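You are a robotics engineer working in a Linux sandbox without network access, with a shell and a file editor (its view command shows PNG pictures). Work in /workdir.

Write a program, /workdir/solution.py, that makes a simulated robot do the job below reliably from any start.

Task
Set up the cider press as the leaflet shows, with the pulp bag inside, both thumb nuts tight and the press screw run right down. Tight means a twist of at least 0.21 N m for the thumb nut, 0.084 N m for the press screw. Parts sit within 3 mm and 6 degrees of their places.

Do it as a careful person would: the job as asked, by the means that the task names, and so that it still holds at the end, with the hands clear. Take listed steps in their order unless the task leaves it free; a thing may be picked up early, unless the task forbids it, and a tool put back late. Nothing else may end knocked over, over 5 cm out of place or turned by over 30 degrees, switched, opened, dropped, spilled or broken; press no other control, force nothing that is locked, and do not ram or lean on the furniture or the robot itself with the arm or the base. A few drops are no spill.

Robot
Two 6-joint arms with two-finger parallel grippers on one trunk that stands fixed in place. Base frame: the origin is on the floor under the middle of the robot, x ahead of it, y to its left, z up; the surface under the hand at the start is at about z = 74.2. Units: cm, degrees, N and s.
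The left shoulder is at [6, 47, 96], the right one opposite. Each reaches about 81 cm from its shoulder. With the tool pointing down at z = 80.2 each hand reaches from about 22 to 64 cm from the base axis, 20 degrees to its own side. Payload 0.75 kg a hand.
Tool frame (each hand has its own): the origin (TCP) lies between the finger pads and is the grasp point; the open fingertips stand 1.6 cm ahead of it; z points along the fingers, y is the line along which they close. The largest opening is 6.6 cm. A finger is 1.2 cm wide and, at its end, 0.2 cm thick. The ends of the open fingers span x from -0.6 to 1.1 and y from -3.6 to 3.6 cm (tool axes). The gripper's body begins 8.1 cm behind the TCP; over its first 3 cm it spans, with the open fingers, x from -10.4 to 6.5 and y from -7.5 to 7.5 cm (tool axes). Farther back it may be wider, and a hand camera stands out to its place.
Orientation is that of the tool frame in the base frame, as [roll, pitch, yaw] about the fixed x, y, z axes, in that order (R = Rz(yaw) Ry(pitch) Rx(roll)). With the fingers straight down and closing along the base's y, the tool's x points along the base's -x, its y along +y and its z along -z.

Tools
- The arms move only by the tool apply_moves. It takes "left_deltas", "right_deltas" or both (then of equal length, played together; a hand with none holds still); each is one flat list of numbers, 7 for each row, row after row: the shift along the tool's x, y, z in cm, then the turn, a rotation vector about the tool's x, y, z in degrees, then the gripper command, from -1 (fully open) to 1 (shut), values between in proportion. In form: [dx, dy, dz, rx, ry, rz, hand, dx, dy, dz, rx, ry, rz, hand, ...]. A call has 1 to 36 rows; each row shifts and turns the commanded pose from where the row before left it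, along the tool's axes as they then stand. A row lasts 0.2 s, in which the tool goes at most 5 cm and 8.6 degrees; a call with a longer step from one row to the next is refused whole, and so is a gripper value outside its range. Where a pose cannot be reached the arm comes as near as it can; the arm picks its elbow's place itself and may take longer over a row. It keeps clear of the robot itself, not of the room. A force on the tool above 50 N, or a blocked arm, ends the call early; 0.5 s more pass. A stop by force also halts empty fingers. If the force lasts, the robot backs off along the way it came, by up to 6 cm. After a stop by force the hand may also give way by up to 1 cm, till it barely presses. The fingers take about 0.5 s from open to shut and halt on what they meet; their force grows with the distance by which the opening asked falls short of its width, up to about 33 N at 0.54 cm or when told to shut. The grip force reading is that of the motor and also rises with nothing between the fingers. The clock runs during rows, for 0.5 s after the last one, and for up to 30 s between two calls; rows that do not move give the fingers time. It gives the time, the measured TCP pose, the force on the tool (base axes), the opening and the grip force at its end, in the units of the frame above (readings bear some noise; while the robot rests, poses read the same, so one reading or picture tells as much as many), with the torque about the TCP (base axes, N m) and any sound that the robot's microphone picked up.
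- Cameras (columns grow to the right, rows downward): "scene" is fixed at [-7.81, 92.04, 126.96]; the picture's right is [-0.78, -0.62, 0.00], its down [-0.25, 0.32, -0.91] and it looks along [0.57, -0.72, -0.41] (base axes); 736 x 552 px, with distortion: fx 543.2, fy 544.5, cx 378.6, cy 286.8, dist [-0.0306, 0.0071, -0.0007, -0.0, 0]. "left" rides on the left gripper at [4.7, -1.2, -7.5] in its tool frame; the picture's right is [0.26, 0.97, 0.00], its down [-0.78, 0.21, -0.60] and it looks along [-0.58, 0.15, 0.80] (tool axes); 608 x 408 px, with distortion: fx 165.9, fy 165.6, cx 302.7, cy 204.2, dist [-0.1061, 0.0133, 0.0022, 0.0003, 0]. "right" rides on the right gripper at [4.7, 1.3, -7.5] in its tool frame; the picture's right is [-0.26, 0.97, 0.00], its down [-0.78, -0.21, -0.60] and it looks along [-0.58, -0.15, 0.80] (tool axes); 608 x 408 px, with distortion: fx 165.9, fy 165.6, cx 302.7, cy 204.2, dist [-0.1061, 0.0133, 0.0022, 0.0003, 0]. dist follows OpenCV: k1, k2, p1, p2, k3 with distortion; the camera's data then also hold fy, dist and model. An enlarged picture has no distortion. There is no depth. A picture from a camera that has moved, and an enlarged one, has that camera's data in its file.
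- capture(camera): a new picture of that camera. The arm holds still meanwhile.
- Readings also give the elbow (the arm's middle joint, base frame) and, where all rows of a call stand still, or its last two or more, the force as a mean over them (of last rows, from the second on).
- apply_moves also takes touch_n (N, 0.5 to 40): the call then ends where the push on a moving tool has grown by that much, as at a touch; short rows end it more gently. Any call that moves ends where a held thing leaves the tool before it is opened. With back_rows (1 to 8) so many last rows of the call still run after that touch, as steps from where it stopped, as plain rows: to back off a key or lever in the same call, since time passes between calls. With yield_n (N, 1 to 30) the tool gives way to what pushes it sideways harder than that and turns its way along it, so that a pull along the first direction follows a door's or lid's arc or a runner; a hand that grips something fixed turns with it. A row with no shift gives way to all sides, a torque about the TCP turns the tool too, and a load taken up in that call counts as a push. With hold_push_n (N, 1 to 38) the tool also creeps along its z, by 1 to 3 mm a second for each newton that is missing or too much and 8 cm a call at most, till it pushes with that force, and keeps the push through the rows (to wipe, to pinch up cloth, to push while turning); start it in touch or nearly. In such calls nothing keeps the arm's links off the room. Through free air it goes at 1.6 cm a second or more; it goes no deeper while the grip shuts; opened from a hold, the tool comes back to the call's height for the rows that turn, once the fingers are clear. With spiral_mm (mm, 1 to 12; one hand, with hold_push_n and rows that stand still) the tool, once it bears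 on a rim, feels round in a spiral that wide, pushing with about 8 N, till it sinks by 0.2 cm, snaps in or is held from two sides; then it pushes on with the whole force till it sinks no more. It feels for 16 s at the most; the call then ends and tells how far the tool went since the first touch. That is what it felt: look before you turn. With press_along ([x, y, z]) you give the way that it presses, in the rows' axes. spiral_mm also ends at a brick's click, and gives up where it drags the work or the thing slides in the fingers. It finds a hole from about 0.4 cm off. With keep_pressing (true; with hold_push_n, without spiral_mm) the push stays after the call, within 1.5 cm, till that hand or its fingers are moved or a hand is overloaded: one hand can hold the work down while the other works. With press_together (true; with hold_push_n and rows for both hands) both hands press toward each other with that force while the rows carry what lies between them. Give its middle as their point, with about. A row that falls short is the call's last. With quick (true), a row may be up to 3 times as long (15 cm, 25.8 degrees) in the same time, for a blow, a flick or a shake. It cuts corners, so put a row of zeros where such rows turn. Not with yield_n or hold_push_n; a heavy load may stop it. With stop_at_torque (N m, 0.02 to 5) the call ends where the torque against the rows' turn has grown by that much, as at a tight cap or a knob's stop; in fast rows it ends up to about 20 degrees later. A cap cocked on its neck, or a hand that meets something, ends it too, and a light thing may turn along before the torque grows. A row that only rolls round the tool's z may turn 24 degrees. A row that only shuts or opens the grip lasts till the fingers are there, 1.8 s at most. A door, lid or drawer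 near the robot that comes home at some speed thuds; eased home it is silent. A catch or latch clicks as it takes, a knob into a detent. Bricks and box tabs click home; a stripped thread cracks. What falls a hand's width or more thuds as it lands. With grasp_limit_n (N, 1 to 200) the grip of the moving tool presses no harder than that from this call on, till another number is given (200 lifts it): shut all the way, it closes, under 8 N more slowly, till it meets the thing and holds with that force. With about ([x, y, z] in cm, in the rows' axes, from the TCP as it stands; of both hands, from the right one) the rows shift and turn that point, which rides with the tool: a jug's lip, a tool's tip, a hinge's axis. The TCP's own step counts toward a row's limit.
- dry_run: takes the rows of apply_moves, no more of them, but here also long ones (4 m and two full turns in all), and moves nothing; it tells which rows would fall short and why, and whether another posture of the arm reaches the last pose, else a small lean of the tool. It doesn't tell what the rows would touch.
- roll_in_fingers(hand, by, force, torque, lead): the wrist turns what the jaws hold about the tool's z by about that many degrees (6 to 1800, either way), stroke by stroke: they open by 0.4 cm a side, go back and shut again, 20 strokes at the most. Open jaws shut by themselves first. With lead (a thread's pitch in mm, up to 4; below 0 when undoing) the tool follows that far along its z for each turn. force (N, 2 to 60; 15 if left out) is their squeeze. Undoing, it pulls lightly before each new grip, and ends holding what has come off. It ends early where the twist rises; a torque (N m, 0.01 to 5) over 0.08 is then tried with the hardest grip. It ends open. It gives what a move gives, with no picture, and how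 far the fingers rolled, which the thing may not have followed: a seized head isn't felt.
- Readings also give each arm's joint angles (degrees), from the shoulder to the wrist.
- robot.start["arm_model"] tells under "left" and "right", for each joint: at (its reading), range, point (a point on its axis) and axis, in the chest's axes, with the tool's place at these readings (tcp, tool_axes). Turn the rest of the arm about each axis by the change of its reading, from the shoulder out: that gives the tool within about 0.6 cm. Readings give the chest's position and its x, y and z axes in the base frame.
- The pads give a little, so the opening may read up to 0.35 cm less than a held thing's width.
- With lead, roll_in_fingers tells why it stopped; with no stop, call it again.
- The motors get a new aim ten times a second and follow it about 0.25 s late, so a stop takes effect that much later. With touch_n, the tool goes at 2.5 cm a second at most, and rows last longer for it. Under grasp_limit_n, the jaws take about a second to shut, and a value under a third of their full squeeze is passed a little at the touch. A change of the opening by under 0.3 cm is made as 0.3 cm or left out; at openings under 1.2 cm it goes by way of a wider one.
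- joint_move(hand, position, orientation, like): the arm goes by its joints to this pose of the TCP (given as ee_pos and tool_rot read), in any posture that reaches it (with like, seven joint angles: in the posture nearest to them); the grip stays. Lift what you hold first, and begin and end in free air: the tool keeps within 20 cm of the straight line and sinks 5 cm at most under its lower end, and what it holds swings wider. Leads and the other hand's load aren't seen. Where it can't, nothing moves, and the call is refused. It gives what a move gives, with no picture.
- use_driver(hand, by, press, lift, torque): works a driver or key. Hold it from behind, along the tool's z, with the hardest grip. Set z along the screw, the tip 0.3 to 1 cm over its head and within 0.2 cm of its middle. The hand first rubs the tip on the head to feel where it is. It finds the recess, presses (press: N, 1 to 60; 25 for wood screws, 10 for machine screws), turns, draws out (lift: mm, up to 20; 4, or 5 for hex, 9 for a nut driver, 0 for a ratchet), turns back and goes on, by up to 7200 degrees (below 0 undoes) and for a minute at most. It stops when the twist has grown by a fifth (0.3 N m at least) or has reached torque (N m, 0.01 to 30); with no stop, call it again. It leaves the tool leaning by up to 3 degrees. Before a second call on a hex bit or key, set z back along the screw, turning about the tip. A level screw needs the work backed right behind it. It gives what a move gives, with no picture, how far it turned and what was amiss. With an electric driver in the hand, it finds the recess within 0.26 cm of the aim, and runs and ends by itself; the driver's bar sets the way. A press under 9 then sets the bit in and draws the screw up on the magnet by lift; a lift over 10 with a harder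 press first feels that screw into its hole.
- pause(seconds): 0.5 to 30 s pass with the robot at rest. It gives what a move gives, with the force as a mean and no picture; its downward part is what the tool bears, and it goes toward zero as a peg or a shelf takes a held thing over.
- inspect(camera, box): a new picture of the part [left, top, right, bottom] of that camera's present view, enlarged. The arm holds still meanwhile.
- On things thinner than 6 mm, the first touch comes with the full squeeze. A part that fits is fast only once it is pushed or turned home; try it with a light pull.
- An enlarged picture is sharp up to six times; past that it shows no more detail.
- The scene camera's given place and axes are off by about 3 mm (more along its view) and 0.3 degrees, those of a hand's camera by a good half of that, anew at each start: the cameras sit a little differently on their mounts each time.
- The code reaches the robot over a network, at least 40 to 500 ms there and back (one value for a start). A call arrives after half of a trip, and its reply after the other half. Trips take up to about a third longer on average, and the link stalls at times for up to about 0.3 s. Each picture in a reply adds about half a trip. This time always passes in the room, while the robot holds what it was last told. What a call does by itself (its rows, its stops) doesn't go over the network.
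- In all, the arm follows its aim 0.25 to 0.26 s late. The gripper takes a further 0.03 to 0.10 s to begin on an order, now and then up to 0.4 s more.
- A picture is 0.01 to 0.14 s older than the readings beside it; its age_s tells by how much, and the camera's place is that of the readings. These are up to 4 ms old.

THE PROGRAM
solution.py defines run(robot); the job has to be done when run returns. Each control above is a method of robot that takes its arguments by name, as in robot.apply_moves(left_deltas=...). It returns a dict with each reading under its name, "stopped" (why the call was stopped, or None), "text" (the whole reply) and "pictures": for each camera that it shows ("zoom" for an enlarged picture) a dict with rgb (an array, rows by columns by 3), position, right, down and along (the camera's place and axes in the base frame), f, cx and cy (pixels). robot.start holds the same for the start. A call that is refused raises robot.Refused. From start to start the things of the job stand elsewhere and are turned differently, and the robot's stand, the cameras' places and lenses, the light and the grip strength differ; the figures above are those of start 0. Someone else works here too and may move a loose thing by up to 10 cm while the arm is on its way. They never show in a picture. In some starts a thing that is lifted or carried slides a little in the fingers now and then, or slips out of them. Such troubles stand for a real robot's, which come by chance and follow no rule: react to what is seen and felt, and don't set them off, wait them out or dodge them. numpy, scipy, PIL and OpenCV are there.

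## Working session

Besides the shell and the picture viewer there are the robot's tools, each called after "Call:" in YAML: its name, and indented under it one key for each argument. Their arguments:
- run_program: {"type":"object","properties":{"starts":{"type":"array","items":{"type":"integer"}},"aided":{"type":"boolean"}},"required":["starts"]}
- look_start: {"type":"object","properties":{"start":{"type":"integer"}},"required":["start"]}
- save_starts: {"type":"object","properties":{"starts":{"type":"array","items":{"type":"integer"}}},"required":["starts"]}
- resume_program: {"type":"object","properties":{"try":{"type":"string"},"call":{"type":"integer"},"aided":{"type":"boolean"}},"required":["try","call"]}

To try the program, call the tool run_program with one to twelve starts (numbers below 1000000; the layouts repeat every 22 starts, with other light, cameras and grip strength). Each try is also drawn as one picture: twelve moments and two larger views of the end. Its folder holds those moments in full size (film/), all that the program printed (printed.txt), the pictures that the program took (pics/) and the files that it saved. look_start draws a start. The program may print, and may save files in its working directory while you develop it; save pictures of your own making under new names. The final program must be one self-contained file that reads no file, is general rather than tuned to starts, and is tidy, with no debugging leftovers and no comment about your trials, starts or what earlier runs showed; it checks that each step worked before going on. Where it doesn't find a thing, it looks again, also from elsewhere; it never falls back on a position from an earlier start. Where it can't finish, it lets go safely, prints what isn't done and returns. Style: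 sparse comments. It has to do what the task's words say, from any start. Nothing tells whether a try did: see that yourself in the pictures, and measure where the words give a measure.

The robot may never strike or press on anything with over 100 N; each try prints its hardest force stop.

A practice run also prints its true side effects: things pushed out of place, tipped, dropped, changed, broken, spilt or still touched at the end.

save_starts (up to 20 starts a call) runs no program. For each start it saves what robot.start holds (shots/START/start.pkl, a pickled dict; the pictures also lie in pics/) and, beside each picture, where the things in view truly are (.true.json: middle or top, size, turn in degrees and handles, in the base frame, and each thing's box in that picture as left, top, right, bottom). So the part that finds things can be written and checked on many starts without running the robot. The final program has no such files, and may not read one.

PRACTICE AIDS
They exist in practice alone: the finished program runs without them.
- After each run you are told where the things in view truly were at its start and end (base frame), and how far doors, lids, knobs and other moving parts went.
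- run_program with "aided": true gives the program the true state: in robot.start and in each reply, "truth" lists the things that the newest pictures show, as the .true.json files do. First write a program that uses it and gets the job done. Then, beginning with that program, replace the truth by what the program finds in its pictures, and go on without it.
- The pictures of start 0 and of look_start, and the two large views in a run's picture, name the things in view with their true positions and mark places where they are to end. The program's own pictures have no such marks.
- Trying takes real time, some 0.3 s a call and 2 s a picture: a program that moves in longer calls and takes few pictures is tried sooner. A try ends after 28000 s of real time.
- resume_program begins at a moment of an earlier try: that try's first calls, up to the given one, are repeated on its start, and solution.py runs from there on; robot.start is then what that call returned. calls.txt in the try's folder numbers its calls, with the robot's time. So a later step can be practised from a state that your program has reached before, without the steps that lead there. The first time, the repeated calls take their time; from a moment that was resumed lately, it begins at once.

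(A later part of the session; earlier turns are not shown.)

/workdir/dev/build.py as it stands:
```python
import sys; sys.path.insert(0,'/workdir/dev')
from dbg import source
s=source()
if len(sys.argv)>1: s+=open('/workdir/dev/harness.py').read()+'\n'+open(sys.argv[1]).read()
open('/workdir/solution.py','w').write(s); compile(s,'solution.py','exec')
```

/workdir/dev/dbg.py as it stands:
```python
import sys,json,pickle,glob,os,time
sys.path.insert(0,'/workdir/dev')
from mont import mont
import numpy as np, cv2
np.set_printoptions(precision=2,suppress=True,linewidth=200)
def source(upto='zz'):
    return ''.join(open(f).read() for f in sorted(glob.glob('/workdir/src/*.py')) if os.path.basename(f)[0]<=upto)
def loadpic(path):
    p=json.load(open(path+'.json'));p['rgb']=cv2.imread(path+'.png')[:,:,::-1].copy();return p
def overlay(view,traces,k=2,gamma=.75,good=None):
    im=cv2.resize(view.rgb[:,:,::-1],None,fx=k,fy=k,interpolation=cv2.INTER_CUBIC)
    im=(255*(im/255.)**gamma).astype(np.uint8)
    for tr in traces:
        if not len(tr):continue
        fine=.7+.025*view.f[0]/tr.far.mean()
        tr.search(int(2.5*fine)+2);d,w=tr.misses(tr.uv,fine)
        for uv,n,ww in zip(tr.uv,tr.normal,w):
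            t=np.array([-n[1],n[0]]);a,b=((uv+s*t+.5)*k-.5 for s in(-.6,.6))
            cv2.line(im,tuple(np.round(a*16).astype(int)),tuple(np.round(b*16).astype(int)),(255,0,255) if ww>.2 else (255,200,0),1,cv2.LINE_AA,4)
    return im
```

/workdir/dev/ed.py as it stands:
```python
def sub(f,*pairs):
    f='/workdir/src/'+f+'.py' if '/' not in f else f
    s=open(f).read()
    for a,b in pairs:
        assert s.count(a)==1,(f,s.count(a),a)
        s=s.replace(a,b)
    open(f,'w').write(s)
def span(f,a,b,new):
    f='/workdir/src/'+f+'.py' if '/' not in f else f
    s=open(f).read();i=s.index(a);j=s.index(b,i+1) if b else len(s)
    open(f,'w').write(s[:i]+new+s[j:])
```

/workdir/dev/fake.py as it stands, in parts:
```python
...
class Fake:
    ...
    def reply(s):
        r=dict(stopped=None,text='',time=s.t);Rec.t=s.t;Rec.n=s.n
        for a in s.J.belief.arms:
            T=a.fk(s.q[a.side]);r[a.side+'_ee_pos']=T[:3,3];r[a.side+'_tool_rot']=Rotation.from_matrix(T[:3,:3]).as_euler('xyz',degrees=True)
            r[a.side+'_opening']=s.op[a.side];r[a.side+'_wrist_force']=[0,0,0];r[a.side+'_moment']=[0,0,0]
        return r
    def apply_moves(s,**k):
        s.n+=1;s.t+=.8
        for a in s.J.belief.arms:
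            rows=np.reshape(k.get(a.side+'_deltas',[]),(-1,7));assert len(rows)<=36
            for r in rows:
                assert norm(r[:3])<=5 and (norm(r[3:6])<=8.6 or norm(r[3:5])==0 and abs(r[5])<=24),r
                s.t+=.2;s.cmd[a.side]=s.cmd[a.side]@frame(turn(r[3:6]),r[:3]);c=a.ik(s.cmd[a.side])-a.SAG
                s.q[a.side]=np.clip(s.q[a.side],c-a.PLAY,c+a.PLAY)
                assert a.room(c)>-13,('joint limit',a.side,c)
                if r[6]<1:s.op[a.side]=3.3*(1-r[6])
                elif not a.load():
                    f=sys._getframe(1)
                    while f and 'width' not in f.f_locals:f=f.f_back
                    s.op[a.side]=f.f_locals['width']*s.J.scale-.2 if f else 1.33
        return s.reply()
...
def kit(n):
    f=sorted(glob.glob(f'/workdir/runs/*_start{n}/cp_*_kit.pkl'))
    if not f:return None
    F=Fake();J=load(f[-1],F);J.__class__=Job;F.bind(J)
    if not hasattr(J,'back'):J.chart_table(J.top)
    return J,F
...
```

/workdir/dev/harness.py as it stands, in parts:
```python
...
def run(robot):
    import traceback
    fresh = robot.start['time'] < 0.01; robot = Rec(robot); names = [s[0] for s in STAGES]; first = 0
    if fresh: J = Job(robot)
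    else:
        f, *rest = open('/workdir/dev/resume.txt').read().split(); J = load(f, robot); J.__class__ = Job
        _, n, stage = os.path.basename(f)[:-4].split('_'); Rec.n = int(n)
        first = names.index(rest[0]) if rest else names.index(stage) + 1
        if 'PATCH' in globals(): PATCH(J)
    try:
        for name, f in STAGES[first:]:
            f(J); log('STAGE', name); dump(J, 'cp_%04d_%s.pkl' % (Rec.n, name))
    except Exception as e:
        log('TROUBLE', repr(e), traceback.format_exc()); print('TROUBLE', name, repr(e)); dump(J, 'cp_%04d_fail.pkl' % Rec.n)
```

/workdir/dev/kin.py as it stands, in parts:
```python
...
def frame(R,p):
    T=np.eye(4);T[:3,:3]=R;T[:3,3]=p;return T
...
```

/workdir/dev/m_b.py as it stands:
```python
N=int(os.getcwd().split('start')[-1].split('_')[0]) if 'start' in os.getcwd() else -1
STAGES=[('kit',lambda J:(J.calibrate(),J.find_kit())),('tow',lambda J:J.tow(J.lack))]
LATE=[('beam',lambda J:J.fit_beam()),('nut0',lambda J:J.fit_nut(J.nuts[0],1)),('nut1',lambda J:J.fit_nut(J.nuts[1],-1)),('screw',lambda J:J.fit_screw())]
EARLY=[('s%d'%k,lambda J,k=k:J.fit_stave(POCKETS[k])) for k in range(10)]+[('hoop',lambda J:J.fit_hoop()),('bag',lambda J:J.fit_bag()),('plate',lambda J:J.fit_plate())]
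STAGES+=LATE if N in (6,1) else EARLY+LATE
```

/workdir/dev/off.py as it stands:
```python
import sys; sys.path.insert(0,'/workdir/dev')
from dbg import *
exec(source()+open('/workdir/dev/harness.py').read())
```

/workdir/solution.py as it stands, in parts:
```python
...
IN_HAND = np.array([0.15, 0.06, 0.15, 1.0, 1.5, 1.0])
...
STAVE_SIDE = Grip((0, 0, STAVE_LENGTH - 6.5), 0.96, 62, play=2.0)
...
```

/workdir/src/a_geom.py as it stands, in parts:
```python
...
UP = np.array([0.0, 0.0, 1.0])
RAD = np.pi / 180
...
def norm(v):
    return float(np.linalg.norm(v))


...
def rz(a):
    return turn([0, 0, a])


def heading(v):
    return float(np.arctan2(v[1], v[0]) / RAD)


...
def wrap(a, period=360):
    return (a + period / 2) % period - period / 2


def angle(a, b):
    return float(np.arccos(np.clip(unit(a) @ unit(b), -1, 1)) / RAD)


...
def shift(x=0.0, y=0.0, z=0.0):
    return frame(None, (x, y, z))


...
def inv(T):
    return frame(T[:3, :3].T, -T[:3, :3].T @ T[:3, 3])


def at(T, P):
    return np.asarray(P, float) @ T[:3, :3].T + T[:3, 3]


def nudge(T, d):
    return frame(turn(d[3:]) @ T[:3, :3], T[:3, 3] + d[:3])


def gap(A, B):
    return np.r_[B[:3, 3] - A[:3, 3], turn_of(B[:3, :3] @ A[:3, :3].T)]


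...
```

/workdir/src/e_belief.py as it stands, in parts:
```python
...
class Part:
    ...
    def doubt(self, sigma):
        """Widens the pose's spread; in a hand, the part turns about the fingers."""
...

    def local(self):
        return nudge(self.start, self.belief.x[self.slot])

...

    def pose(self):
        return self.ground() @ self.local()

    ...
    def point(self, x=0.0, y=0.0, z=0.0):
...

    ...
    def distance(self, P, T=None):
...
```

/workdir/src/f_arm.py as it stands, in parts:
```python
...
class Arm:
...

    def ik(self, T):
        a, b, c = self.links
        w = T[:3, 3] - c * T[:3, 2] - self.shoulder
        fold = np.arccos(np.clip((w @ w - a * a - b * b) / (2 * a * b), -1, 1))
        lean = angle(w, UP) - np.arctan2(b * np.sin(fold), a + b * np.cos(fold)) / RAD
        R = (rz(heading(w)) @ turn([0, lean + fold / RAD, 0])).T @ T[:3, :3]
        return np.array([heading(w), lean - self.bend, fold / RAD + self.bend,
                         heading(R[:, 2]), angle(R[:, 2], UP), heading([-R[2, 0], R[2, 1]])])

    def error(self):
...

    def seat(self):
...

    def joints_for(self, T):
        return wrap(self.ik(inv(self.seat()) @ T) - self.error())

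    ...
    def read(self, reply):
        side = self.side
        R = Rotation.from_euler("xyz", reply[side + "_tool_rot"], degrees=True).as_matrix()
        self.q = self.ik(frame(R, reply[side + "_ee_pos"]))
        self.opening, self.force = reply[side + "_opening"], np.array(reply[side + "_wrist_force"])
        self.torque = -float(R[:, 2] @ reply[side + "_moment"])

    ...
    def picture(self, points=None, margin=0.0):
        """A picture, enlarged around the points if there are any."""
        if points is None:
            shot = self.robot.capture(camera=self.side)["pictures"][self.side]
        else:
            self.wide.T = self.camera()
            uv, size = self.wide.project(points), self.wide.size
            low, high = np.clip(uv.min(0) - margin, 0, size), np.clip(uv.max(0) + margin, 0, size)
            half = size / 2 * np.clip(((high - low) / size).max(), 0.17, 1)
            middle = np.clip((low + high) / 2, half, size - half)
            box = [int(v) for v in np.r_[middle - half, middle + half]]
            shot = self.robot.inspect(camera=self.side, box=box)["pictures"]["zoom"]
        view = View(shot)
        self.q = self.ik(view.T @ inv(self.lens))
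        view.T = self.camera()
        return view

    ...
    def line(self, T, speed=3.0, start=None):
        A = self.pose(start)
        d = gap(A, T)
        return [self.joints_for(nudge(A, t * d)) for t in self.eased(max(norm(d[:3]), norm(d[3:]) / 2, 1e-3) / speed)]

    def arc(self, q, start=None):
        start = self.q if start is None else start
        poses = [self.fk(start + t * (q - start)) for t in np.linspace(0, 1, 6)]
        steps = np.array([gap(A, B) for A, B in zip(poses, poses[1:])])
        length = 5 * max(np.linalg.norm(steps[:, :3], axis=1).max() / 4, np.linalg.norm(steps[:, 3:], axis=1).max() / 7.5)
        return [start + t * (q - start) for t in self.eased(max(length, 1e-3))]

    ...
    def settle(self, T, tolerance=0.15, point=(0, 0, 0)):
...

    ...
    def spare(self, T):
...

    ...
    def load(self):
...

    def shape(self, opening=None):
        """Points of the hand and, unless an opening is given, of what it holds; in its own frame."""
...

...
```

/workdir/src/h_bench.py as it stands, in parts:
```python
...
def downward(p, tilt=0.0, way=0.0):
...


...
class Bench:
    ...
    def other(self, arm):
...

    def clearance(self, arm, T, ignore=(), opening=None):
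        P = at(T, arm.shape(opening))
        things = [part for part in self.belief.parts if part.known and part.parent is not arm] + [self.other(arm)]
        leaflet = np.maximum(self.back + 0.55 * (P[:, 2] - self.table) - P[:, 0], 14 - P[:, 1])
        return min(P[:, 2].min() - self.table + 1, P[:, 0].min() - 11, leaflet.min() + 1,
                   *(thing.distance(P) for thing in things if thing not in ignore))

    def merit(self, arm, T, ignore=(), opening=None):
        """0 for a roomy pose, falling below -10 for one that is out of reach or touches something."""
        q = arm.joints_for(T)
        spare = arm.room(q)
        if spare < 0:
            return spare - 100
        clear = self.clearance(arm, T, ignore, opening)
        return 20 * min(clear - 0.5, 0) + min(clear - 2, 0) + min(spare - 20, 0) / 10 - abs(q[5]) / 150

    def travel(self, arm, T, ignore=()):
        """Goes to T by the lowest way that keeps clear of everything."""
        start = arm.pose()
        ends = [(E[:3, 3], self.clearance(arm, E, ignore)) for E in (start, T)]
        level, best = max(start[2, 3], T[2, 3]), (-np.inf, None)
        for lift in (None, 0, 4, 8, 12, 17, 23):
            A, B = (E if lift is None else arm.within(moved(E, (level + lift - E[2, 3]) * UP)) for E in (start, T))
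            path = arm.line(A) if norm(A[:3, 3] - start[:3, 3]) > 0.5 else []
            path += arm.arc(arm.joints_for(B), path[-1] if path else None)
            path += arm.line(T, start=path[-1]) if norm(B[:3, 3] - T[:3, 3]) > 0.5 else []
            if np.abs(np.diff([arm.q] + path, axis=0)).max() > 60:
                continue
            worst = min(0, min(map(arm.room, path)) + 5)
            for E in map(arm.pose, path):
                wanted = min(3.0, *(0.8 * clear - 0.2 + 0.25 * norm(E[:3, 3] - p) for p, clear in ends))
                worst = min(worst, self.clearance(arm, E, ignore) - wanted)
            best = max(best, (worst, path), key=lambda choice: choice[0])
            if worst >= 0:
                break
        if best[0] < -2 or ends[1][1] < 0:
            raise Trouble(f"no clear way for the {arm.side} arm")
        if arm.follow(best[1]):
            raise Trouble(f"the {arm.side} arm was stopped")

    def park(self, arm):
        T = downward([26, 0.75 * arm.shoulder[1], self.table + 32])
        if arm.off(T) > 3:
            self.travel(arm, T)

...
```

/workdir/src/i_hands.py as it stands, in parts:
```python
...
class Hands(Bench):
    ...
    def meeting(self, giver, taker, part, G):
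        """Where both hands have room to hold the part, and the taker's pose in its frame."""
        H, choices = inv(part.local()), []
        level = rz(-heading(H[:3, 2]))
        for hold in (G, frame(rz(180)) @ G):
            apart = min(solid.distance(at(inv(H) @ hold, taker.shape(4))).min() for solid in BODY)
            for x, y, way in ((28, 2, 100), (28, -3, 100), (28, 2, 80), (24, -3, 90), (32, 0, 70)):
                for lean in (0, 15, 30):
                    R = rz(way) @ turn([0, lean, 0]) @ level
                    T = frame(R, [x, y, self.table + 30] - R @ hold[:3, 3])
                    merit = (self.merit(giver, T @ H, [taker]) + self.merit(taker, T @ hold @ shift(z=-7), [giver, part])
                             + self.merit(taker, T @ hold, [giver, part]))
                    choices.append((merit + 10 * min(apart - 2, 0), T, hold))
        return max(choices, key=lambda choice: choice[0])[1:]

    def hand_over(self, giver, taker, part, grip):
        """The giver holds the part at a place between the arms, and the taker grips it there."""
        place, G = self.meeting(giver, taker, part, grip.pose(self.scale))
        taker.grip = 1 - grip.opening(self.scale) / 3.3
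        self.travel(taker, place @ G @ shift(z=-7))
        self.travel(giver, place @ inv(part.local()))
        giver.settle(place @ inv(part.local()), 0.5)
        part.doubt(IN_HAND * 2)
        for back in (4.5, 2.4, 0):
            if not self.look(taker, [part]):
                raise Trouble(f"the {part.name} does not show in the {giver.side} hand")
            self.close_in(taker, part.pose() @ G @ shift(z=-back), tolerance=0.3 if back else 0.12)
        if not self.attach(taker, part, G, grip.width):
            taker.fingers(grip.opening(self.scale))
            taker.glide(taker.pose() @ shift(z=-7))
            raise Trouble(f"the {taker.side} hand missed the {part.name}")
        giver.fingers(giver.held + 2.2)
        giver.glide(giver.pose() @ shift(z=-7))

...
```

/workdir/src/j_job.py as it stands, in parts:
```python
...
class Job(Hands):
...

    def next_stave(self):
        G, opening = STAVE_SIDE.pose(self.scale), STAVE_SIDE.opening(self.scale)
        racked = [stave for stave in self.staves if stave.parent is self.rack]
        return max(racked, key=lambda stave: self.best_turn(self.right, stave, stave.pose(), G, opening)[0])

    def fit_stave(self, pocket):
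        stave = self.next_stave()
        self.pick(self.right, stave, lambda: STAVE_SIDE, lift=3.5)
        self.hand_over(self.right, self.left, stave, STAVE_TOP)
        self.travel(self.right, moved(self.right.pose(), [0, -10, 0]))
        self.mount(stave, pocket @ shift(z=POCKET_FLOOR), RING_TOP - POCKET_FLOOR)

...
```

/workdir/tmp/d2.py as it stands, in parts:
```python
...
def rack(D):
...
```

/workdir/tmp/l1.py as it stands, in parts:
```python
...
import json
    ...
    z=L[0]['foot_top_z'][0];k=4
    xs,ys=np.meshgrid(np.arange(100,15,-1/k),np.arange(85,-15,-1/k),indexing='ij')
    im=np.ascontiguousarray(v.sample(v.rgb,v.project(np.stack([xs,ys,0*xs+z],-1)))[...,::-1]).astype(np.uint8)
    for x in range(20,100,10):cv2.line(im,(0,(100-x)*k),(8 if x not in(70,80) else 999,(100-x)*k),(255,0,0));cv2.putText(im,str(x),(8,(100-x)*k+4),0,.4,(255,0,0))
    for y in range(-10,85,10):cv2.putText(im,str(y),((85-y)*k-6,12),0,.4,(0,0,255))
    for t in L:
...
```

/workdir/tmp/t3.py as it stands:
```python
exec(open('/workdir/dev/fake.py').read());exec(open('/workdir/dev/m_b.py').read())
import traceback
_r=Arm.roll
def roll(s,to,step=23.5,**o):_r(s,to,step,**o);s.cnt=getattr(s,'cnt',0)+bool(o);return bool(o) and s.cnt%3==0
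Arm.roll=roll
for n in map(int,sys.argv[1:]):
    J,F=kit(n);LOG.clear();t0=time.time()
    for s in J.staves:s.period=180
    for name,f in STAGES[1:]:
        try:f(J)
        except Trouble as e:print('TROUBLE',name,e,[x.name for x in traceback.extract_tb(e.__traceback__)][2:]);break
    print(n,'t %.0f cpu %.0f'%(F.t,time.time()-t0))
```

```bash
cd /workdir; export OMP_NUM_THREADS=1 OPENBLAS_NUM_THREADS=1; cat >> dev/harness.py <<'E'
def why(e):
    tb = e.__traceback__
    while tb.tb_next: tb = tb.tb_next
    L = tb.tb_frame.f_locals
    if tb.tb_frame.f_code.co_name != 'travel': return ''
    J, arm = L['self'], L['arm']
    def who(T):
        P = at(T, arm.shape()); c = min([(t.distance(P), getattr(t, 'name', 'arm')) for t in J.belief.parts + [J.other(arm)] if getattr(t, 'known', 1) and getattr(t, 'parent', 0) is not arm], key=lambda c: c[0])
        return '%s %s %.1f/%.1f room %.0f' % (T[:3, 3].round(0), c[1], c[0], J.clearance(arm, T), arm.spare(T))
    s = 'best %.1f\n start %s %s\n end %s %s' % (L['best'][0], who(L['start']), arm.q.round(0), who(L['T']), arm.joints_for(L['T']).round(0))
    if L['best'][1]: s += '\n mid ' + who(min(map(arm.pose, L['best'][1]), key=lambda T: J.clearance(arm, T))) + ' minroom %.0f' % min(map(arm.room, L['best'][1]))
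    return s
E
sed -i "s/\[2:\]);break/[2:],why(e));break/" tmp/t3.py; sed -i "s/traceback.format_exc()); print/why(e), traceback.format_exc()); print/" dev/harness.py
python3 tmp/t3.py 1 2 3 6 2>&1 | tail -30 & python3 tmp/t3.py 7 9 10 11 2>&1 | tail -30; wait
```

```text
TROUBLE s2 no clear way for the right arm ['fit_stave', 'pick', 'reach_for', 'travel'] best -1.1
 start [ 29. -20. 102.] stave 15.1/11.4 room 52 [ 27. -10. 120.  51.  64. -96.]
 end [ 33. -13.  81.] base -0.3/-0.3 room -4 [ 60.  72.  35. -25. 130. 151.]
 mid [ 33. -13.  82.] base -0.4/-0.4 room -3 minroom -4
1 t 203 cpu 6
TROUBLE s1 no clear way for the right arm ['fit_stave', 'pick', 'reach_for', 'travel'] best -2.9
 start [ 29. -20. 103.] stave 14.8/11.4 room 56 [ 28. -10. 120.  47.  68. -95.]
 end [ 24. -11.  82.] stave 1.4/1.4 room 4 [ 75.  61.  58. -31. 122. 151.]
 mid [ 26. -13.  85.] stave -0.5/-0.5 room 15 minroom 4
2 t 119 cpu 5
TROUBLE screw no clear way for the right arm ['fit_screw', 'hand_over', 'travel'] best -2.7
 start [ 62. -35.  80.] rack 15.5/4.0 room 12 [12. 58. 46.  3. 75. 77.]
 end [28. -0. 99.] beam 2.1/2.1 room 19 [ 56.   9. 121. 136.  31.  34.]
 mid [ 28.   0. 105.] arm 0.2/0.2 room 17 minroom 8
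3 t 1229 cpu 32
TROUBLE s1 no clear way for the right arm ['fit_stave', 'pick', 'reach_for', 'travel'] best -0.3
 start [ 29. -20. 103.] stave 15.0/11.4 room 52 [ 28. -10. 120.  48.  64. -96.]
 end [ 35. -18.  82.] base -0.1/-0.1 room 4 [ 56.  64.  51. -31. 122. 150.]
 mid [ 35. -18.  82.] base -0.1/-0.1 room 4 minroom 4
6 t 144 cpu 5
TROUBLE s1 no clear way for the right arm ['fit_stave', 'pick', 'reach_for', 'travel'] best -1.3
 start [ 29. -20. 103.] base 12.4/11.4 room 53 [ 26. -10. 120.  53.  65. -94.]
 end [ 38. -18.  82.] arm -0.8/-0.8 room 5 [ 54.  65.  48. -31. 119. 145.]
 mid [ 37. -19.  84.] arm -1.5/-1.5 room 16 minroom 5
7 t 188 cpu 7
TROUBLE nut1 no clear way for the left arm ['fit_nut', 'fetch', 'pick', 'reach_for', 'travel'] best -0.7
 start [30. -0. 96.] nut 2.2/2.2 room 12 [-64.  40.  51.   5.  87. 163.]
 end [35. 23. 80.] beam -0.1/-0.1 room 30 [ -41.   23.  113.    5.   42. -144.]
 mid [35. 23. 81.] beam -0.6/-0.6 room 31 minroom 9
9 t 973 cpu 28
TROUBLE s1 no clear way for the right arm ['fit_stave', 'pick', 'reach_for', 'travel'] best -2.6
 start [ 29. -20. 102.] stave 13.4/11.5 room 51 [ 27. -10. 121.  52.  63. -94.]
 end [ 30. -11.  82.] stave 1.4/1.4 room -1 [ 66.  69.  40. -27. 127. 151.]
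 mid [ 31. -12.  84.] stave -0.3/-0.3 room 8 minroom -1
10 t 210 cpu 7
TROUBLE nut0 no clear way for the left arm ['fit_nut', 'fetch', 'pick', 'reach_for', 'travel'] best -0.5
 start [34. 13. 95.] beam 2.4/2.4 room 51 [-50.  17.  87.  -0.  75.  32.]
 end [29. -0. 81.] beam -0.1/-0.1 room 25 [-64.  45.  70.  -0.  65.  37.]
 mid [29. -0. 81.] beam -0.3/-0.3 room 26 minroom 2
11 t 811 cpu 21
```

```bash
cd /workdir; export OMP_NUM_THREADS=1 OPENBLAS_NUM_THREADS=1; python3 - <<'E'
import sys;sys.path.insert(0,'dev')
from ed import *
sub('h_bench',('''    def clearance(self, arm, T, ignore=(), opening=None):
        P = at(T, arm.shape(opening))
''','''    def clearance(self, arm, T, ignore=(), opening=None, sweep=(0,)):
        P = at(T, arm.shape(opening))
        P = np.concatenate([P + d for d in sweep])
'''),
("clear = self.clearance(arm, T, ignore, opening)","clear = self.clearance(arm, T, ignore, opening, (0, 3 * UP, 8 * UP, -5 * T[:3, 2]))"),
('"""0 for a roomy pose, falling','"""0 for a pose with room to come and go, falling'),
('''    def park(self, arm):
        T = downward([26, 0.75 * arm.shoulder[1], self.table + 32])''','''    def park(self, arm, aside=35):
        T = downward([26, aside * np.sign(arm.shoulder[1]), self.table + 34], 0, -90 * (aside < 35))'''))
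sub('i_hands',('''        self.travel(taker, place @ G @ shift(z=-7))
        self.travel(giver, place @ inv(part.local()))
        giver.settle(place @ inv(part.local()), 0.5)
        part.doubt(IN_HAND * 2)
        for back in (4.5, 2.4, 0):''','''        self.park(taker, 16)
        self.travel(giver, place @ inv(part.local()))
        self.travel(taker, part.pose() @ G @ shift(z=-5.5))
        part.doubt(IN_HAND * 2)
        for back in (2.6, 0):'''),
('''                    merit = (self.merit(giver, T @ H, [taker]) + self.merit(taker, T @ hold @ shift(z=-7), [giver, part])
                             + self.merit(taker, T @ hold, [giver, part]))''','''                    merit = self.merit(giver, T @ H, [taker]) + self.merit(taker, T @ hold, [giver, part])'''))
sub('j_job',('''        stave = self.next_stave()
''','''        self.park(self.left, 16)
        stave = min((stave for stave in self.staves if stave.parent is self.rack), key=self.rank)
'''))
span('j_job',"    def next_stave","    def fit_stave",'''    def rank(self, stave):
        """The stave's place along the rack, counted from the right."""
        return stave.start[0, 3] * np.sign(self.rack.pose()[1, 0])

''')
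E
sed -i 's/np.arange(85,-15,-1\/k)/np.arange(-5,-105,-1\/k)/; s/range(-10,85,10):cv2.putText(im,str(y),((85-y)/range(-100,0,10):cv2.putText(im,str(y),((-5-y)/; s/if .stave. not in t\[.name.\]:cv2.circle(im,(int((85-/if 1:cv2.circle(im,(int((-5-/' tmp/l1.py; python3 tmp/l1.py
python3 tmp/t3.py 0 1 2 3 4 6 2>&1 | tail -30 & python3 tmp/t3.py 7 8 9 10 11 2>&1 | tail -30; wait
```

```text
0 t 1198 cpu 32
TROUBLE s0 the right hand cannot get at the stave ['fit_stave', 'pick', 'reach_for'] 
1 t 83 cpu 3
TROUBLE s8 no clear way for the right arm ['fit_stave', 'pick', 'reach_for', 'travel'] best -2.3
 start [ 24. -20. 105.] stave 16.5/5.5 room 53 [ 43. -21. 120.  23.  65. -58.]
 end [ 24. -11.  82.] stave 1.4/1.4 room 4 [ 75.  61.  58. -31. 122. 151.]
 mid [ 26. -12.  86.] stave -0.2/-0.2 room 15 minroom 4
2 t 560 cpu 18
TROUBLE screw no clear way for the left arm ['fit_screw', 'hand_over', 'travel'] best -4.5
 start [ 26.  16. 109.] screw 8.0/7.5 room 31 [-57.   2.  82.   1.  95.  33.]
 end [ 28.   2. 110.] screw 3.6/3.6 room -9 [-64.  41.  18.   1. 120. -47.]
 mid [ 28.   2. 110.] screw 3.6/3.6 room -9 minroom -9
3 t 1236 cpu 40
4 t 1252 cpu 34
6 t 1162 cpu 31
7 t 1191 cpu 35
8 t 1233 cpu 34
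9 t 1262 cpu 37
10 t 1216 cpu 31
11 t 1184 cpu 34
```

View /workdir/tmp/a.png

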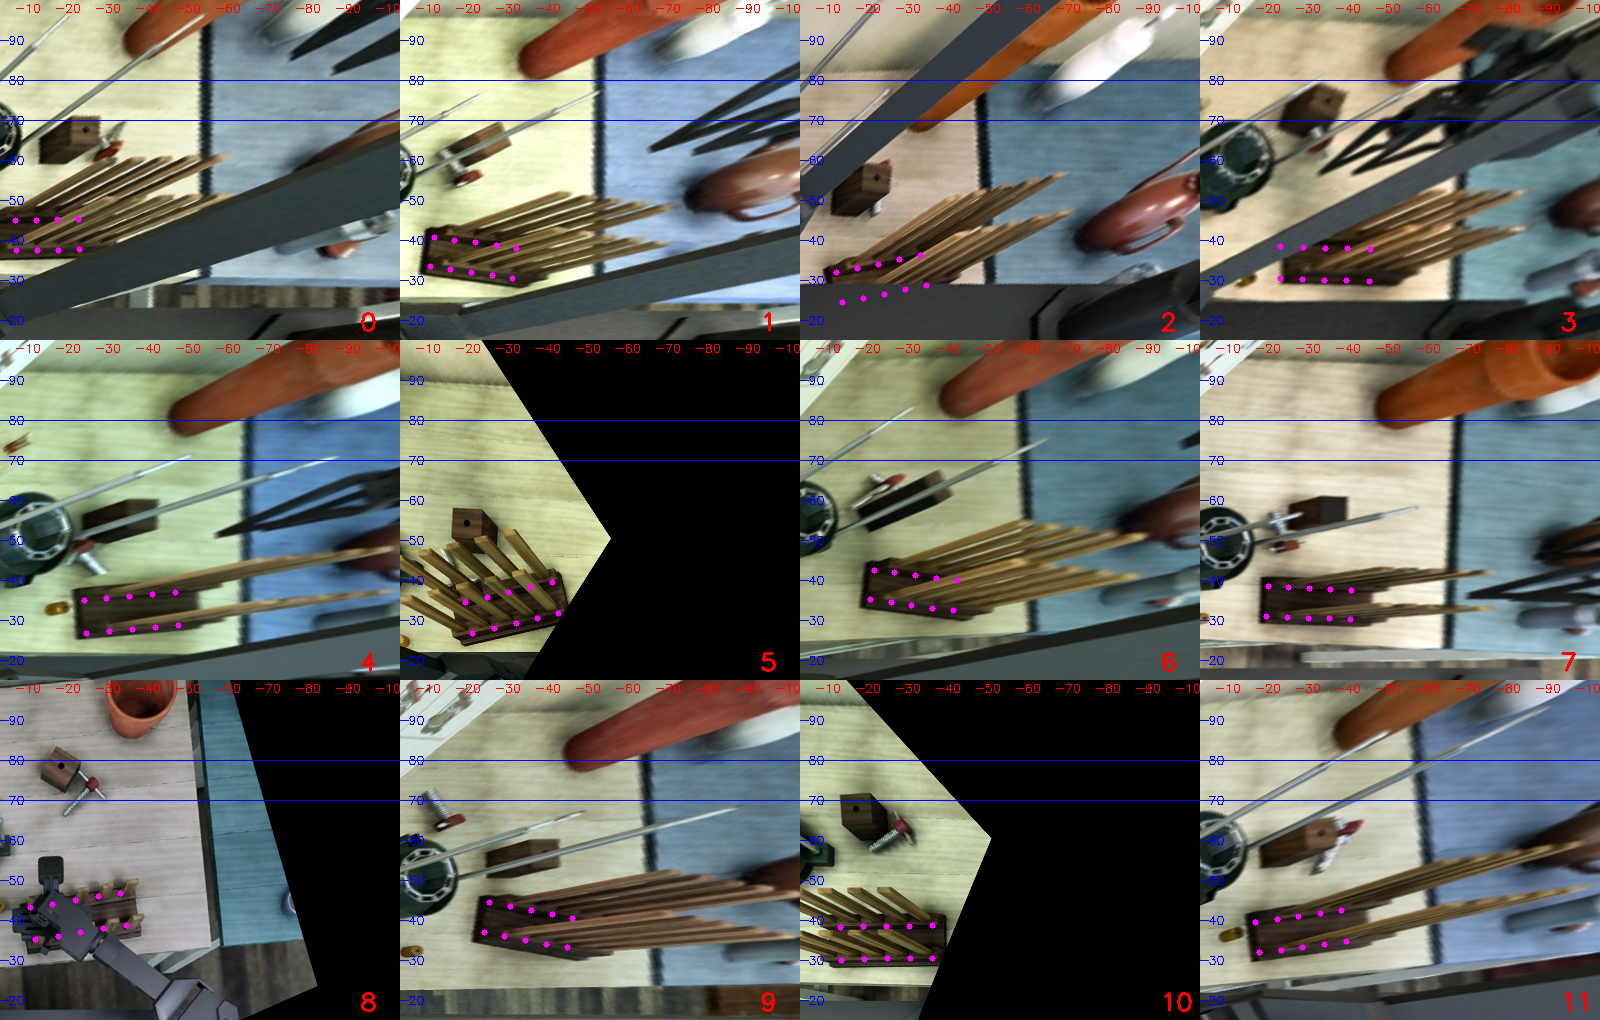

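```bash
cd /workdir; export OMP_NUM_THREADS=1 OPENBLAS_NUM_THREADS=1; cat > tmp/t4.py <<'E'
exec(open('/workdir/dev/fake.py').read())
for n in (1,2):
    J,F=kit(n);a=J.right;G=STAVE_SIDE.pose(J.scale)
    for s in sorted(J.staves,key=J.rank)[:2] if n==1 else sorted(J.staves,key=J.rank)[8:]:
        for f in (0,180):
            T=s.pose()@frame(rz(f))@G;P=at(T,a.shape(3));P=np.concatenate([P+d for d in (0,3*UP,8*UP,-5*T[:3,2])])
            print(n,T[:3,3],a.joints_for(T).round(0),'%.1f'%J.merit(a,T,[s],3),P[:,0].min(),sorted([(round(p.distance(P),1),p.name,p.point()[:2].round(0).tolist()) for p in J.belief.parts if p.known and p is not s])[:2])
E
python3 tmp/t4.py
```

```text
1 [ 30.14 -32.9   79.13] [  -9.   32.  145.   87.   62. -178.] -102.9 20.681724938907944 [(np.float64(1.6), 'rack', [35.0, -23.0]), (np.float64(2.2), 'stave', [31.0, -28.0])]
1 [ 30.14 -32.9   79.13] [ 50.  44. 103. -28.  90. 162.] -23.4 23.447546914700418 [(np.float64(-0.5), 'stave', [31.0, -23.0]), (np.float64(-0.5), 'stave', [32.0, -18.0])]
1 [ 37.43 -33.86  79.13] [  -9.   34.  131.   81.   63. -164.] -2.4 27.966945673708917 [(np.float64(1.6), 'rack', [35.0, -23.0]), (np.float64(2.2), 'stave', [38.0, -29.0])]
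1 [ 37.43 -33.86  79.13] [ 42.  48.  91. -35.  94. 154.] -22.7 30.73276764950139 [(np.float64(-0.5), 'stave', [39.0, -24.0]), (np.float64(-0.5), 'stave', [39.0, -18.0])]
2 [ 25.23 -15.18  79.66] [  33.   32.  136.   99.   61. -168.] -24.3 19.09469318266781 [(np.float64(-0.5), 'stave', [28.0, -26.0]), (np.float64(-0.5), 'stave', [29.0, -31.0])]
2 [ 25.23 -15.18  79.66] [ 73.  56.  73. -31. 111. 154.] -1.9 14.577744766049337 [(np.float64(1.7), 'rack', [31.0, -25.0]), (np.float64(2.3), 'stave', [26.0, -20.0])]
2 [ 32.64 -13.56  79.66] [  28.   36.  120.   88.   61. -155.] -22.9 26.500382917666137 [(np.float64(-0.5), 'stave', [35.0, -24.0]), (np.float64(-0.5), 'stave', [36.0, -29.0])]
2 [ 32.64 -13.56  79.66] [ 66.  64.  56. -39. 117. 144.] -2.6 21.98343450104766 [(np.float64(1.7), 'rack', [31.0, -25.0]), (np.float64(2.3), 'stave', [34.0, -19.0])]
```

```bash
cd /workdir; export OMP_NUM_THREADS=1 OPENBLAS_NUM_THREADS=1; cat > tmp/t4.py <<'E'
exec(open('/workdir/dev/fake.py').read())
J,F=kit(1);a=J.right
for way in (78,102):
  for tilt in (35,45,55,62,75):
    print(way,tilt,*[np.array([a.joints_for(downward([x,y,J.table+6],tilt,way))[5]%360-360 for y in (-48,-35,-20,-8)]).round(0) for x in (24,30,38)])
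print(a.joints_for(downward([24,-48,J.table+6],45,78)),a.joints_for(downward([30,-48,J.table+6],45,78)),a.links,a.bend)
E
python3 tmp/t4.py
```

```text
78 35 [-160. -160. -152. -125.] [-151. -148. -136. -105.] [-140. -134. -118.  -90.]
78 45 [-168. -177. -171. -163.] [-160. -164. -159. -148.] [-149. -149. -142. -128.]
78 55 [-174. -188. -181. -173.] [-167. -174. -172. -165.] [-156. -159. -157. -150.]
78 62 [-177. -194. -186. -177.] [-170. -180. -178. -170.] [-160. -165. -164. -158.]
78 75 [-181. -201. -194. -181.] [-175. -188. -186. -177.] [-165. -173. -173. -168.]
102 35 [-161. -155. -138. -115.] [-155. -147. -130. -109.] [-146. -137. -121. -103.]
102 45 [-167. -166. -157. -141.] [-160. -157. -147. -131.] [-151. -146. -135. -120.]
102 55 [-170. -174. -168. -156.] [-164. -164. -158. -147.] [-155. -153. -146. -134.]
102 62 [-172. -178. -174. -163.] [-166. -168. -164. -154.] [-157. -156. -151. -142.]
102 75 [-175. -183. -183. -172.] [-169. -174. -172. -164.] [-160. -161. -159. -151.]
[ -44.81   18.02  149.6    49.08   52.06 -168.07] [ -35.44   21.2   140.15   53.36   54.07 -160.07] (30.58539030321503, 30.004256364722657, 19.983255490535072) 11.22199975617822
```

```bash
cd /workdir; export OMP_NUM_THREADS=1 OPENBLAS_NUM_THREADS=1; python3 - <<'E'
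import sys;sys.path.insert(0,'dev')
from ed import *
sub('f_arm',("    def ik(self, T):\n","    def ik(self, T, flipped):\n"),
('''        return np.array([heading(w), lean - self.bend, fold / RAD + self.bend,
                         heading(R[:, 2]), angle(R[:, 2], UP), heading([-R[2, 0], R[2, 1]])])
''','''        sign = -1 if flipped else 1
        return np.array([heading(w), lean - self.bend, fold / RAD + self.bend,
                         heading(sign * R[:, 2]), sign * angle(R[:, 2], UP), heading(sign * R[2] * [-1, 1, 0])])
'''),
("self.q = self.ik(frame(R, reply[side + \"_ee_pos\"]))","self.q = self.ik(frame(R, reply[side + \"_ee_pos\"]), reply[side + \"_joint angles\"][5] < 0)"),
("self.ik(view.T @ inv(self.lens))","self.ik(view.T @ inv(self.lens), self.q[4] < 0)"),
('''        A = self.pose(start)
        d = gap(A, T)
        return [self.joints_for(nudge(A, t * d)) for''','''        start = self.q if start is None else start
        A = self.pose(start)
        d = gap(A, T)
        return [self.joints_for(nudge(A, t * d), start) for'''))
span('f_arm',"    def joints_for","    def pose",'''    def joints_for(self, T, like=None):
        """Joint angles with the wrist bent the same way as in like, or else the way that leaves more room."""
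        flips = (False, True) if like is None else [like[4] < 0]
        return max((wrap(self.ik(inv(self.seat()) @ T, flipped) - self.error()) for flipped in flips),
                   key=lambda q: min(self.room(q) - 15 * (q[4] < 0), 25) + 5 * (q[4] * self.q[4] > 0))

    def room(self, q, wrist=12):
        """Degrees to spare before a joint's end, the straight elbow or the straight wrist."""
        return min((q - self.limits[:, 0]).min(), (self.limits[:, 1] - q).min(), q[2] - self.bend - 16, abs(q[4]) - wrist)

''')
sub('h_bench',("arm.arc(arm.joints_for(B), path","arm.arc(arm.joints_for(B, arm.joints_for(T)), path"),
("min(map(arm.room, path)) + 5","min(arm.room(q, 0) for q in path) + 3"))
sub('/workdir/dev/fake.py',("c=a.ik(s.cmd[a.side])-a.SAG","c=min((a.ik(s.cmd[a.side],f) for f in (0,1)),key=lambda c:norm(c-s.q[a.side]))-a.SAG"),
("r[a.side+'_ee_pos']=T[:3,3];","r[a.side+'_ee_pos']=T[:3,3];r[a.side+'_joint angles']=np.insert(s.q[a.side],2,0);"))
E
grep -m2 -o "left_joint[^\n]*\|left joints.*" runs/014_start1/replies.txt; python3 -c "
import pickle;print([k for k in pickle.load(open('shots/0/start.pkl','rb'))])"
python3 tmp/t3.py 0 1 2 3 4 6 2>&1 | tail -30 & python3 tmp/t3.py 7 8 9 10 11 2>&1 | tail -30; wait
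```

```text
left_joint a
left_joint a
['stopped', 'text', 'time', 'left_ee_pos', 'left_tool_rot', 'left_wrist_force', 'left_moment', 'left_opening', 'left_grasp_force', 'left_joint angles', 'left_elbow', 'right_ee_pos', 'right_tool_rot', 'right_wrist_force', 'right_moment', 'right_opening', 'right_grasp_force', 'right_joint angles', 'right_elbow', 'chest position', 'chest axes', 'pictures', 'arm_model']
7 t 1235 cpu 38
8 t 1233 cpu 35
9 t 1283 cpu 41
10 t 1253 cpu 35
11 t 1206 cpu 37
0 t 1198 cpu 31
1 t 1210 cpu 35
2 t 1138 cpu 34
TROUBLE screw no clear way for the left arm ['fit_screw', 'hand_over', 'travel'] best -6.4
 start [ 26.  16. 109.] screw 8.0/7.5 room 31 [-57.   2.  82.   1.  95.  33.]
 end [ 28.   2. 110.] screw 3.6/3.6 room -9 [-64.  41.  18.   1. 120. -47.]
 mid [ 28.   2. 110.] screw 3.6/3.6 room -9 minroom -9
3 t 1269 cpu 45
4 t 1253 cpu 37
6 t 1202 cpu 35
```

```bash
cd /workdir; export OMP_NUM_THREADS=1 OPENBLAS_NUM_THREADS=1; python3 - <<'E'
import sys;sys.path.insert(0,'dev')
from ed import *
sub('i_hands',("choices.append((merit + 10 * min(apart - 2, 0), T, hold))","choices.append((merit + 10 * min(apart - 2, taker.spare(T @ hold @ shift(z=-6)) - 4, 0), T, hold))"))
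E
python3 tmp/t3.py 3 2>&1 | tail -30; python3 dev/build.py dev/m_b.py
```

```text
3 t 1349 cpu 44
```

Call:
run_program:
  starts: [6,1,11,2]
  aided: true

```text
start 6: the program ran to its end; ended at 625 s after 315 calls; force stops 0; side effects: none; picture: runs/015_start6/film.png
truly, at the start (base frame, cm): press base middle [51.4, 2.2, 82.7], turned -104.0 degrees; oak stave middle [35.1, -22.6, 80.1], turned -97.0 degrees; oak stave middle [34.4, -27.8, 80.1], turned -97.0 degrees; oak stave middle [33.7, -32.9, 80.1], turned -97.0 degrees; oak stave middle [33.0, -38.1, 80.1], turned -97.0 degrees; oak stave middle [32.4, -43.3, 80.1], turned -97.0 degrees; oak stave middle [42.5, -23.6, 80.1], turned -97.0 degrees; oak stave middle [41.8, -28.7, 80.1], turned -97.0 degrees; oak stave middle [41.1, -33.9, 80.1], turned -97.0 degrees; oak stave middle [40.4, -39.1, 80.1], turned -97.0 degrees; oak stave middle [39.8, -44.3, 80.1], turned -97.0 degrees; top hoop middle [54.2, 41.3, 74.5], turned 59.0 degrees; pulp bag middle [56.0, 26.7, 79.3], turned -90.0 degrees; pressing plate middle [38.8, 37.8, 74.9], turned 94.0 degrees; crossbeam middle [28.5, 31.9, 74.5], turned -86.0 degrees; thumb nut middle [34.3, 13.6, 74.3], turned -140.0 degrees
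truly, at the end (base frame, cm): press base middle [42.3, 14.2, 82.7], turned -124.0 degrees; oak stave middle [35.1, -22.6, 80.1], turned -97.0 degrees; oak stave middle [34.4, -27.8, 80.1], turned -97.0 degrees; oak stave middle [33.7, -32.9, 80.1], turned -97.0 degrees; oak stave middle [33.0, -38.1, 80.1], turned -97.0 degrees; oak stave middle [32.4, -43.3, 80.1], turned -97.0 degrees; oak stave middle [42.5, -23.6, 80.1], turned -97.0 degrees; oak stave middle [41.8, -28.7, 80.1], turned -97.0 degrees; oak stave middle [41.1, -33.9, 80.1], turned -97.0 degrees; oak stave middle [40.4, -39.1, 80.1], turned -97.0 degrees; oak stave middle [39.8, -44.3, 80.1], turned -97.0 degrees; top hoop middle [54.2, 41.3, 74.5], turned 59.0 degrees; pulp bag middle [56.0, 26.7, 79.3], turned -90.0 degrees; pressing plate middle [38.8, 37.8, 74.9], turned 94.0 degrees; crossbeam middle [42.9, 13.8, 89.8], turned -124.0 degrees; thumb nut middle [48.9, 22.7, 91.1], turned 64.0 degrees
TROUBLE nut1 Trouble('the nut cannot be gripped again')

start 1: the program ran to its end; ended at 115 s after 65 calls; force stops 0; side effects: none; picture: runs/015_start1/film.png
truly, at the start (base frame, cm): press base middle [52.5, 7.9, 82.4], turned -89.0 degrees; oak stave middle [33.3, -12.5, 79.9], turned -98.0 degrees; oak stave middle [32.6, -17.7, 79.9], turned -98.0 degrees; oak stave middle [31.9, -22.8, 79.9], turned -98.0 degrees; oak stave middle [31.2, -28.0, 79.9], turned -98.0 degrees; oak stave middle [30.5, -33.1, 79.9], turned -98.0 degrees; oak stave middle [40.7, -13.5, 79.9], turned -98.0 degrees; oak stave middle [40.0, -18.7, 79.9], turned -98.0 degrees; oak stave middle [39.3, -23.8, 79.9], turned -98.0 degrees; oak stave middle [38.6, -29.0, 79.9],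 turned -98.0 degrees; oak stave middle [37.9, -34.1, 79.9], turned -98.0 degrees; top hoop middle [53.6, 55.7, 74.3], turned 44.0 degrees; pulp bag middle [58.7, 27.2, 79.1], turned -85.0 degrees; pressing plate middle [47.2, 32.5, 74.7], turned 85.0 degrees; crossbeam middle [33.4, 32.3, 74.3], turned 102.0 degrees; thumb nut middle [32.3, 14.9, 74.1], turned -19.0 degrees
truly, at the end (base frame, cm): press base middle [52.5, 7.9, 82.4], turned -89.0 degrees; oak stave middle [33.3, -12.5, 79.9], turned -98.0 degrees; oak stave middle [32.6, -17.7, 79.9], turned -98.0 degrees; oak stave middle [31.9, -22.8, 79.9], turned -98.0 degrees; oak stave middle [31.2, -28.0, 79.9], turned -98.0 degrees; oak stave middle [30.5, -33.1, 79.9], turned -98.0 degrees; oak stave middle [40.7, -13.5, 79.9], turned -98.0 degrees; oak stave middle [40.0, -18.7, 79.9], turned -98.0 degrees; oak stave middle [39.3, -23.8, 79.9], turned -98.0 degrees; oak stave middle [38.6, -29.0, 79.9], turned -98.0 degrees; top hoop middle [53.6, 55.7, 74.3], turned 44.0 degrees; pulp bag middle [58.7, 27.2, 79.1], turned -85.0 degrees; pressing plate middle [47.2, 32.5, 74.7], turned 85.0 degrees; crossbeam middle [33.4, 32.3, 74.3], turned 102.0 degrees; thumb nut middle [32.3, 14.9, 74.1], turned -19.0 degrees; thumb nut middle [33.2, 1.5, 74.1], turned -154.0 degrees
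TROUBLE kit Trouble('the bag is not to be found')

start 11: the program ran to its end; ended at 316 s after 176 calls; force stops 0; side effects: cp stave10 is still touched; picture: runs/015_start11/film.png
truly, at the start (base frame, cm): press base middle [51.3, 2.7, 83.5], turned -82.0 degrees; oak stave middle [31.8, -19.9, 80.9], turned -82.0 degrees; oak stave middle [32.5, -25.3, 80.9], turned -82.0 degrees; oak stave middle [33.2, -30.7, 80.9], turned -82.0 degrees; oak stave middle [33.9, -36.1, 80.9], turned -82.0 degrees; oak stave middle [34.6, -41.5, 80.9], turned -82.0 degrees; oak stave middle [39.5, -18.9, 80.9], turned -82.0 degrees; oak stave middle [40.2, -24.3, 80.9], turned -82.0 degrees; oak stave middle [40.9, -29.7, 80.9], turned -82.0 degrees; oak stave middle [41.6, -35.1, 80.9], turned -82.0 degrees; oak stave middle [42.3, -40.4, 80.9], turned -82.0 degrees; top hoop middle [52.8, 41.9, 75.0], turned 38.0 degrees; pulp bag middle [56.8, 25.1, 80.1], turned 139.0 degrees; pressing plate middle [31.7, 15.5, 75.5], turned -14.0 degrees; crossbeam middle [36.6, 46.7, 75.0], turned 87.0 degrees; thumb nut middle [29.3, -0.3, 74.8], turned -78.0 degrees
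truly, at the end (base frame, cm): press base middle [33.4, 14.6, 83.5], turned -75.0 degrees; oak stave middle [31.8, -19.9, 80.9], turned -83.0 degrees; oak stave middle [32.5, -25.3, 80.9], turned -83.0 degrees; oak stave middle [33.2, -30.7, 80.9], turned -83.0 degrees; oak stave middle [33.9, -36.1, 80.9], turned -83.0 degrees; oak stave middle [37.1, 10.3, 82.5], turned -147.0 degrees; oak stave middle [39.5, -18.9, 80.9], turned -83.0 degrees; oak stave middle [40.2, -24.3, 80.9], turned -83.0 degrees; oak stave middle [40.9, -29.7, 80.9], turned -83.0 degrees; oak stave middle [41.6, -35.1, 80.9], turned -83.0 degrees; oak stave middle [30.1, 20.9, 120.8], turned -110.0 degrees; top hoop middle [52.8, 41.9, 75.0], turned 38.0 degrees; pulp bag middle [56.8, 25.1, 80.1], turned 139.0 degrees; pressing plate middle [44.2, 31.0, 75.5], turned 7.0 degrees; crossbeam middle [36.6, 46.7, 75.0], turned 87.0 degrees; thumb nut middle [29.3, -0.3, 74.8], turned -78.0 degrees
TROUBLE s1 Trouble('the left arm was stopped')

start 2: the program ran to its end; ended at 1063 s after 597 calls; force stops 4, the hardest at 60 N; side effects: cp plate is still touched; picture: runs/015_start2/film.png
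truly, at the start (base frame, cm): press base middle [51.8, 10.3, 83.3], turned -10.0 degrees; oak stave middle [24.3, -15.6, 80.7], turned -78.0 degrees; oak stave middle [25.4, -20.9, 80.7], turned -78.0 degrees; oak stave middle [26.5, -26.1, 80.7], turned -78.0 degrees; oak stave middle [27.6, -31.3, 80.7], turned -78.0 degrees; oak stave middle [28.7, -36.6, 80.7], turned -78.0 degrees; oak stave middle [31.8, -14.1, 80.7], turned -78.0 degrees; oak stave middle [32.9, -19.3, 80.7], turned -78.0 degrees; oak stave middle [34.0, -24.5, 80.7], turned -78.0 degrees; oak stave middle [35.1, -29.8, 80.7], turned -78.0 degrees; oak stave middle [36.2, -35.0, 80.7], turned -78.0 degrees; top hoop middle [26.8, 56.7, 74.9], turned 154.0 degrees; pulp bag middle [38.7, 36.7, 79.9], turned 176.0 degrees; pressing plate middle [46.5, 57.5, 75.3], turned 9.0 degrees; crossbeam middle [22.9, 23.2, 74.9], turned -76.0 degrees; thumb nut middle [31.3, -1.0, 74.7], turned 18.0 degrees
truly, at the end (base frame, cm): press base middle [43.1, 17.3, 83.3], turned 10.0 degrees; oak stave middle [39.2, 21.7, 82.2], turned 46.0 degrees; oak stave middle [45.2, 22.8, 82.2], turned -26.0 degrees; oak stave middle [48.5, 17.4, 82.2], turned -97.0 degrees; oak stave middle [44.1, 12.7, 82.2], turned -170.0 degrees; oak stave middle [37.8, 18.9, 82.2], turned -98.0 degrees; oak stave middle [42.2, 20.7, 78.6], turned 0.0 degrees; oak stave middle [47.5, 20.5, 82.2], turned -62.0 degrees; oak stave middle [40.7, 13.3, 82.2], turned 154.0 degrees; top hoop middle [43.9, 16.4, 87.9], turned 1.0 degrees; pulp bag middle [43.6, 17.4, 92.7], turned 146.0 degrees; pressing plate middle [46.2, 57.6, 78.0], turned 9.0 degrees; crossbeam middle [22.9, 23.2, 74.9], turned -76.0 degrees; thumb nut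 middle [31.3, -1.0, 74.7], turned 18.0 degrees; thumb nut middle [31.2, 6.8, 74.7], turned 110.0 degrees; press screw middle [51.4, -22.4, 75.0], turned -104.0 degrees
TROUBLE plate Trouble('no clear way for the left arm')
```

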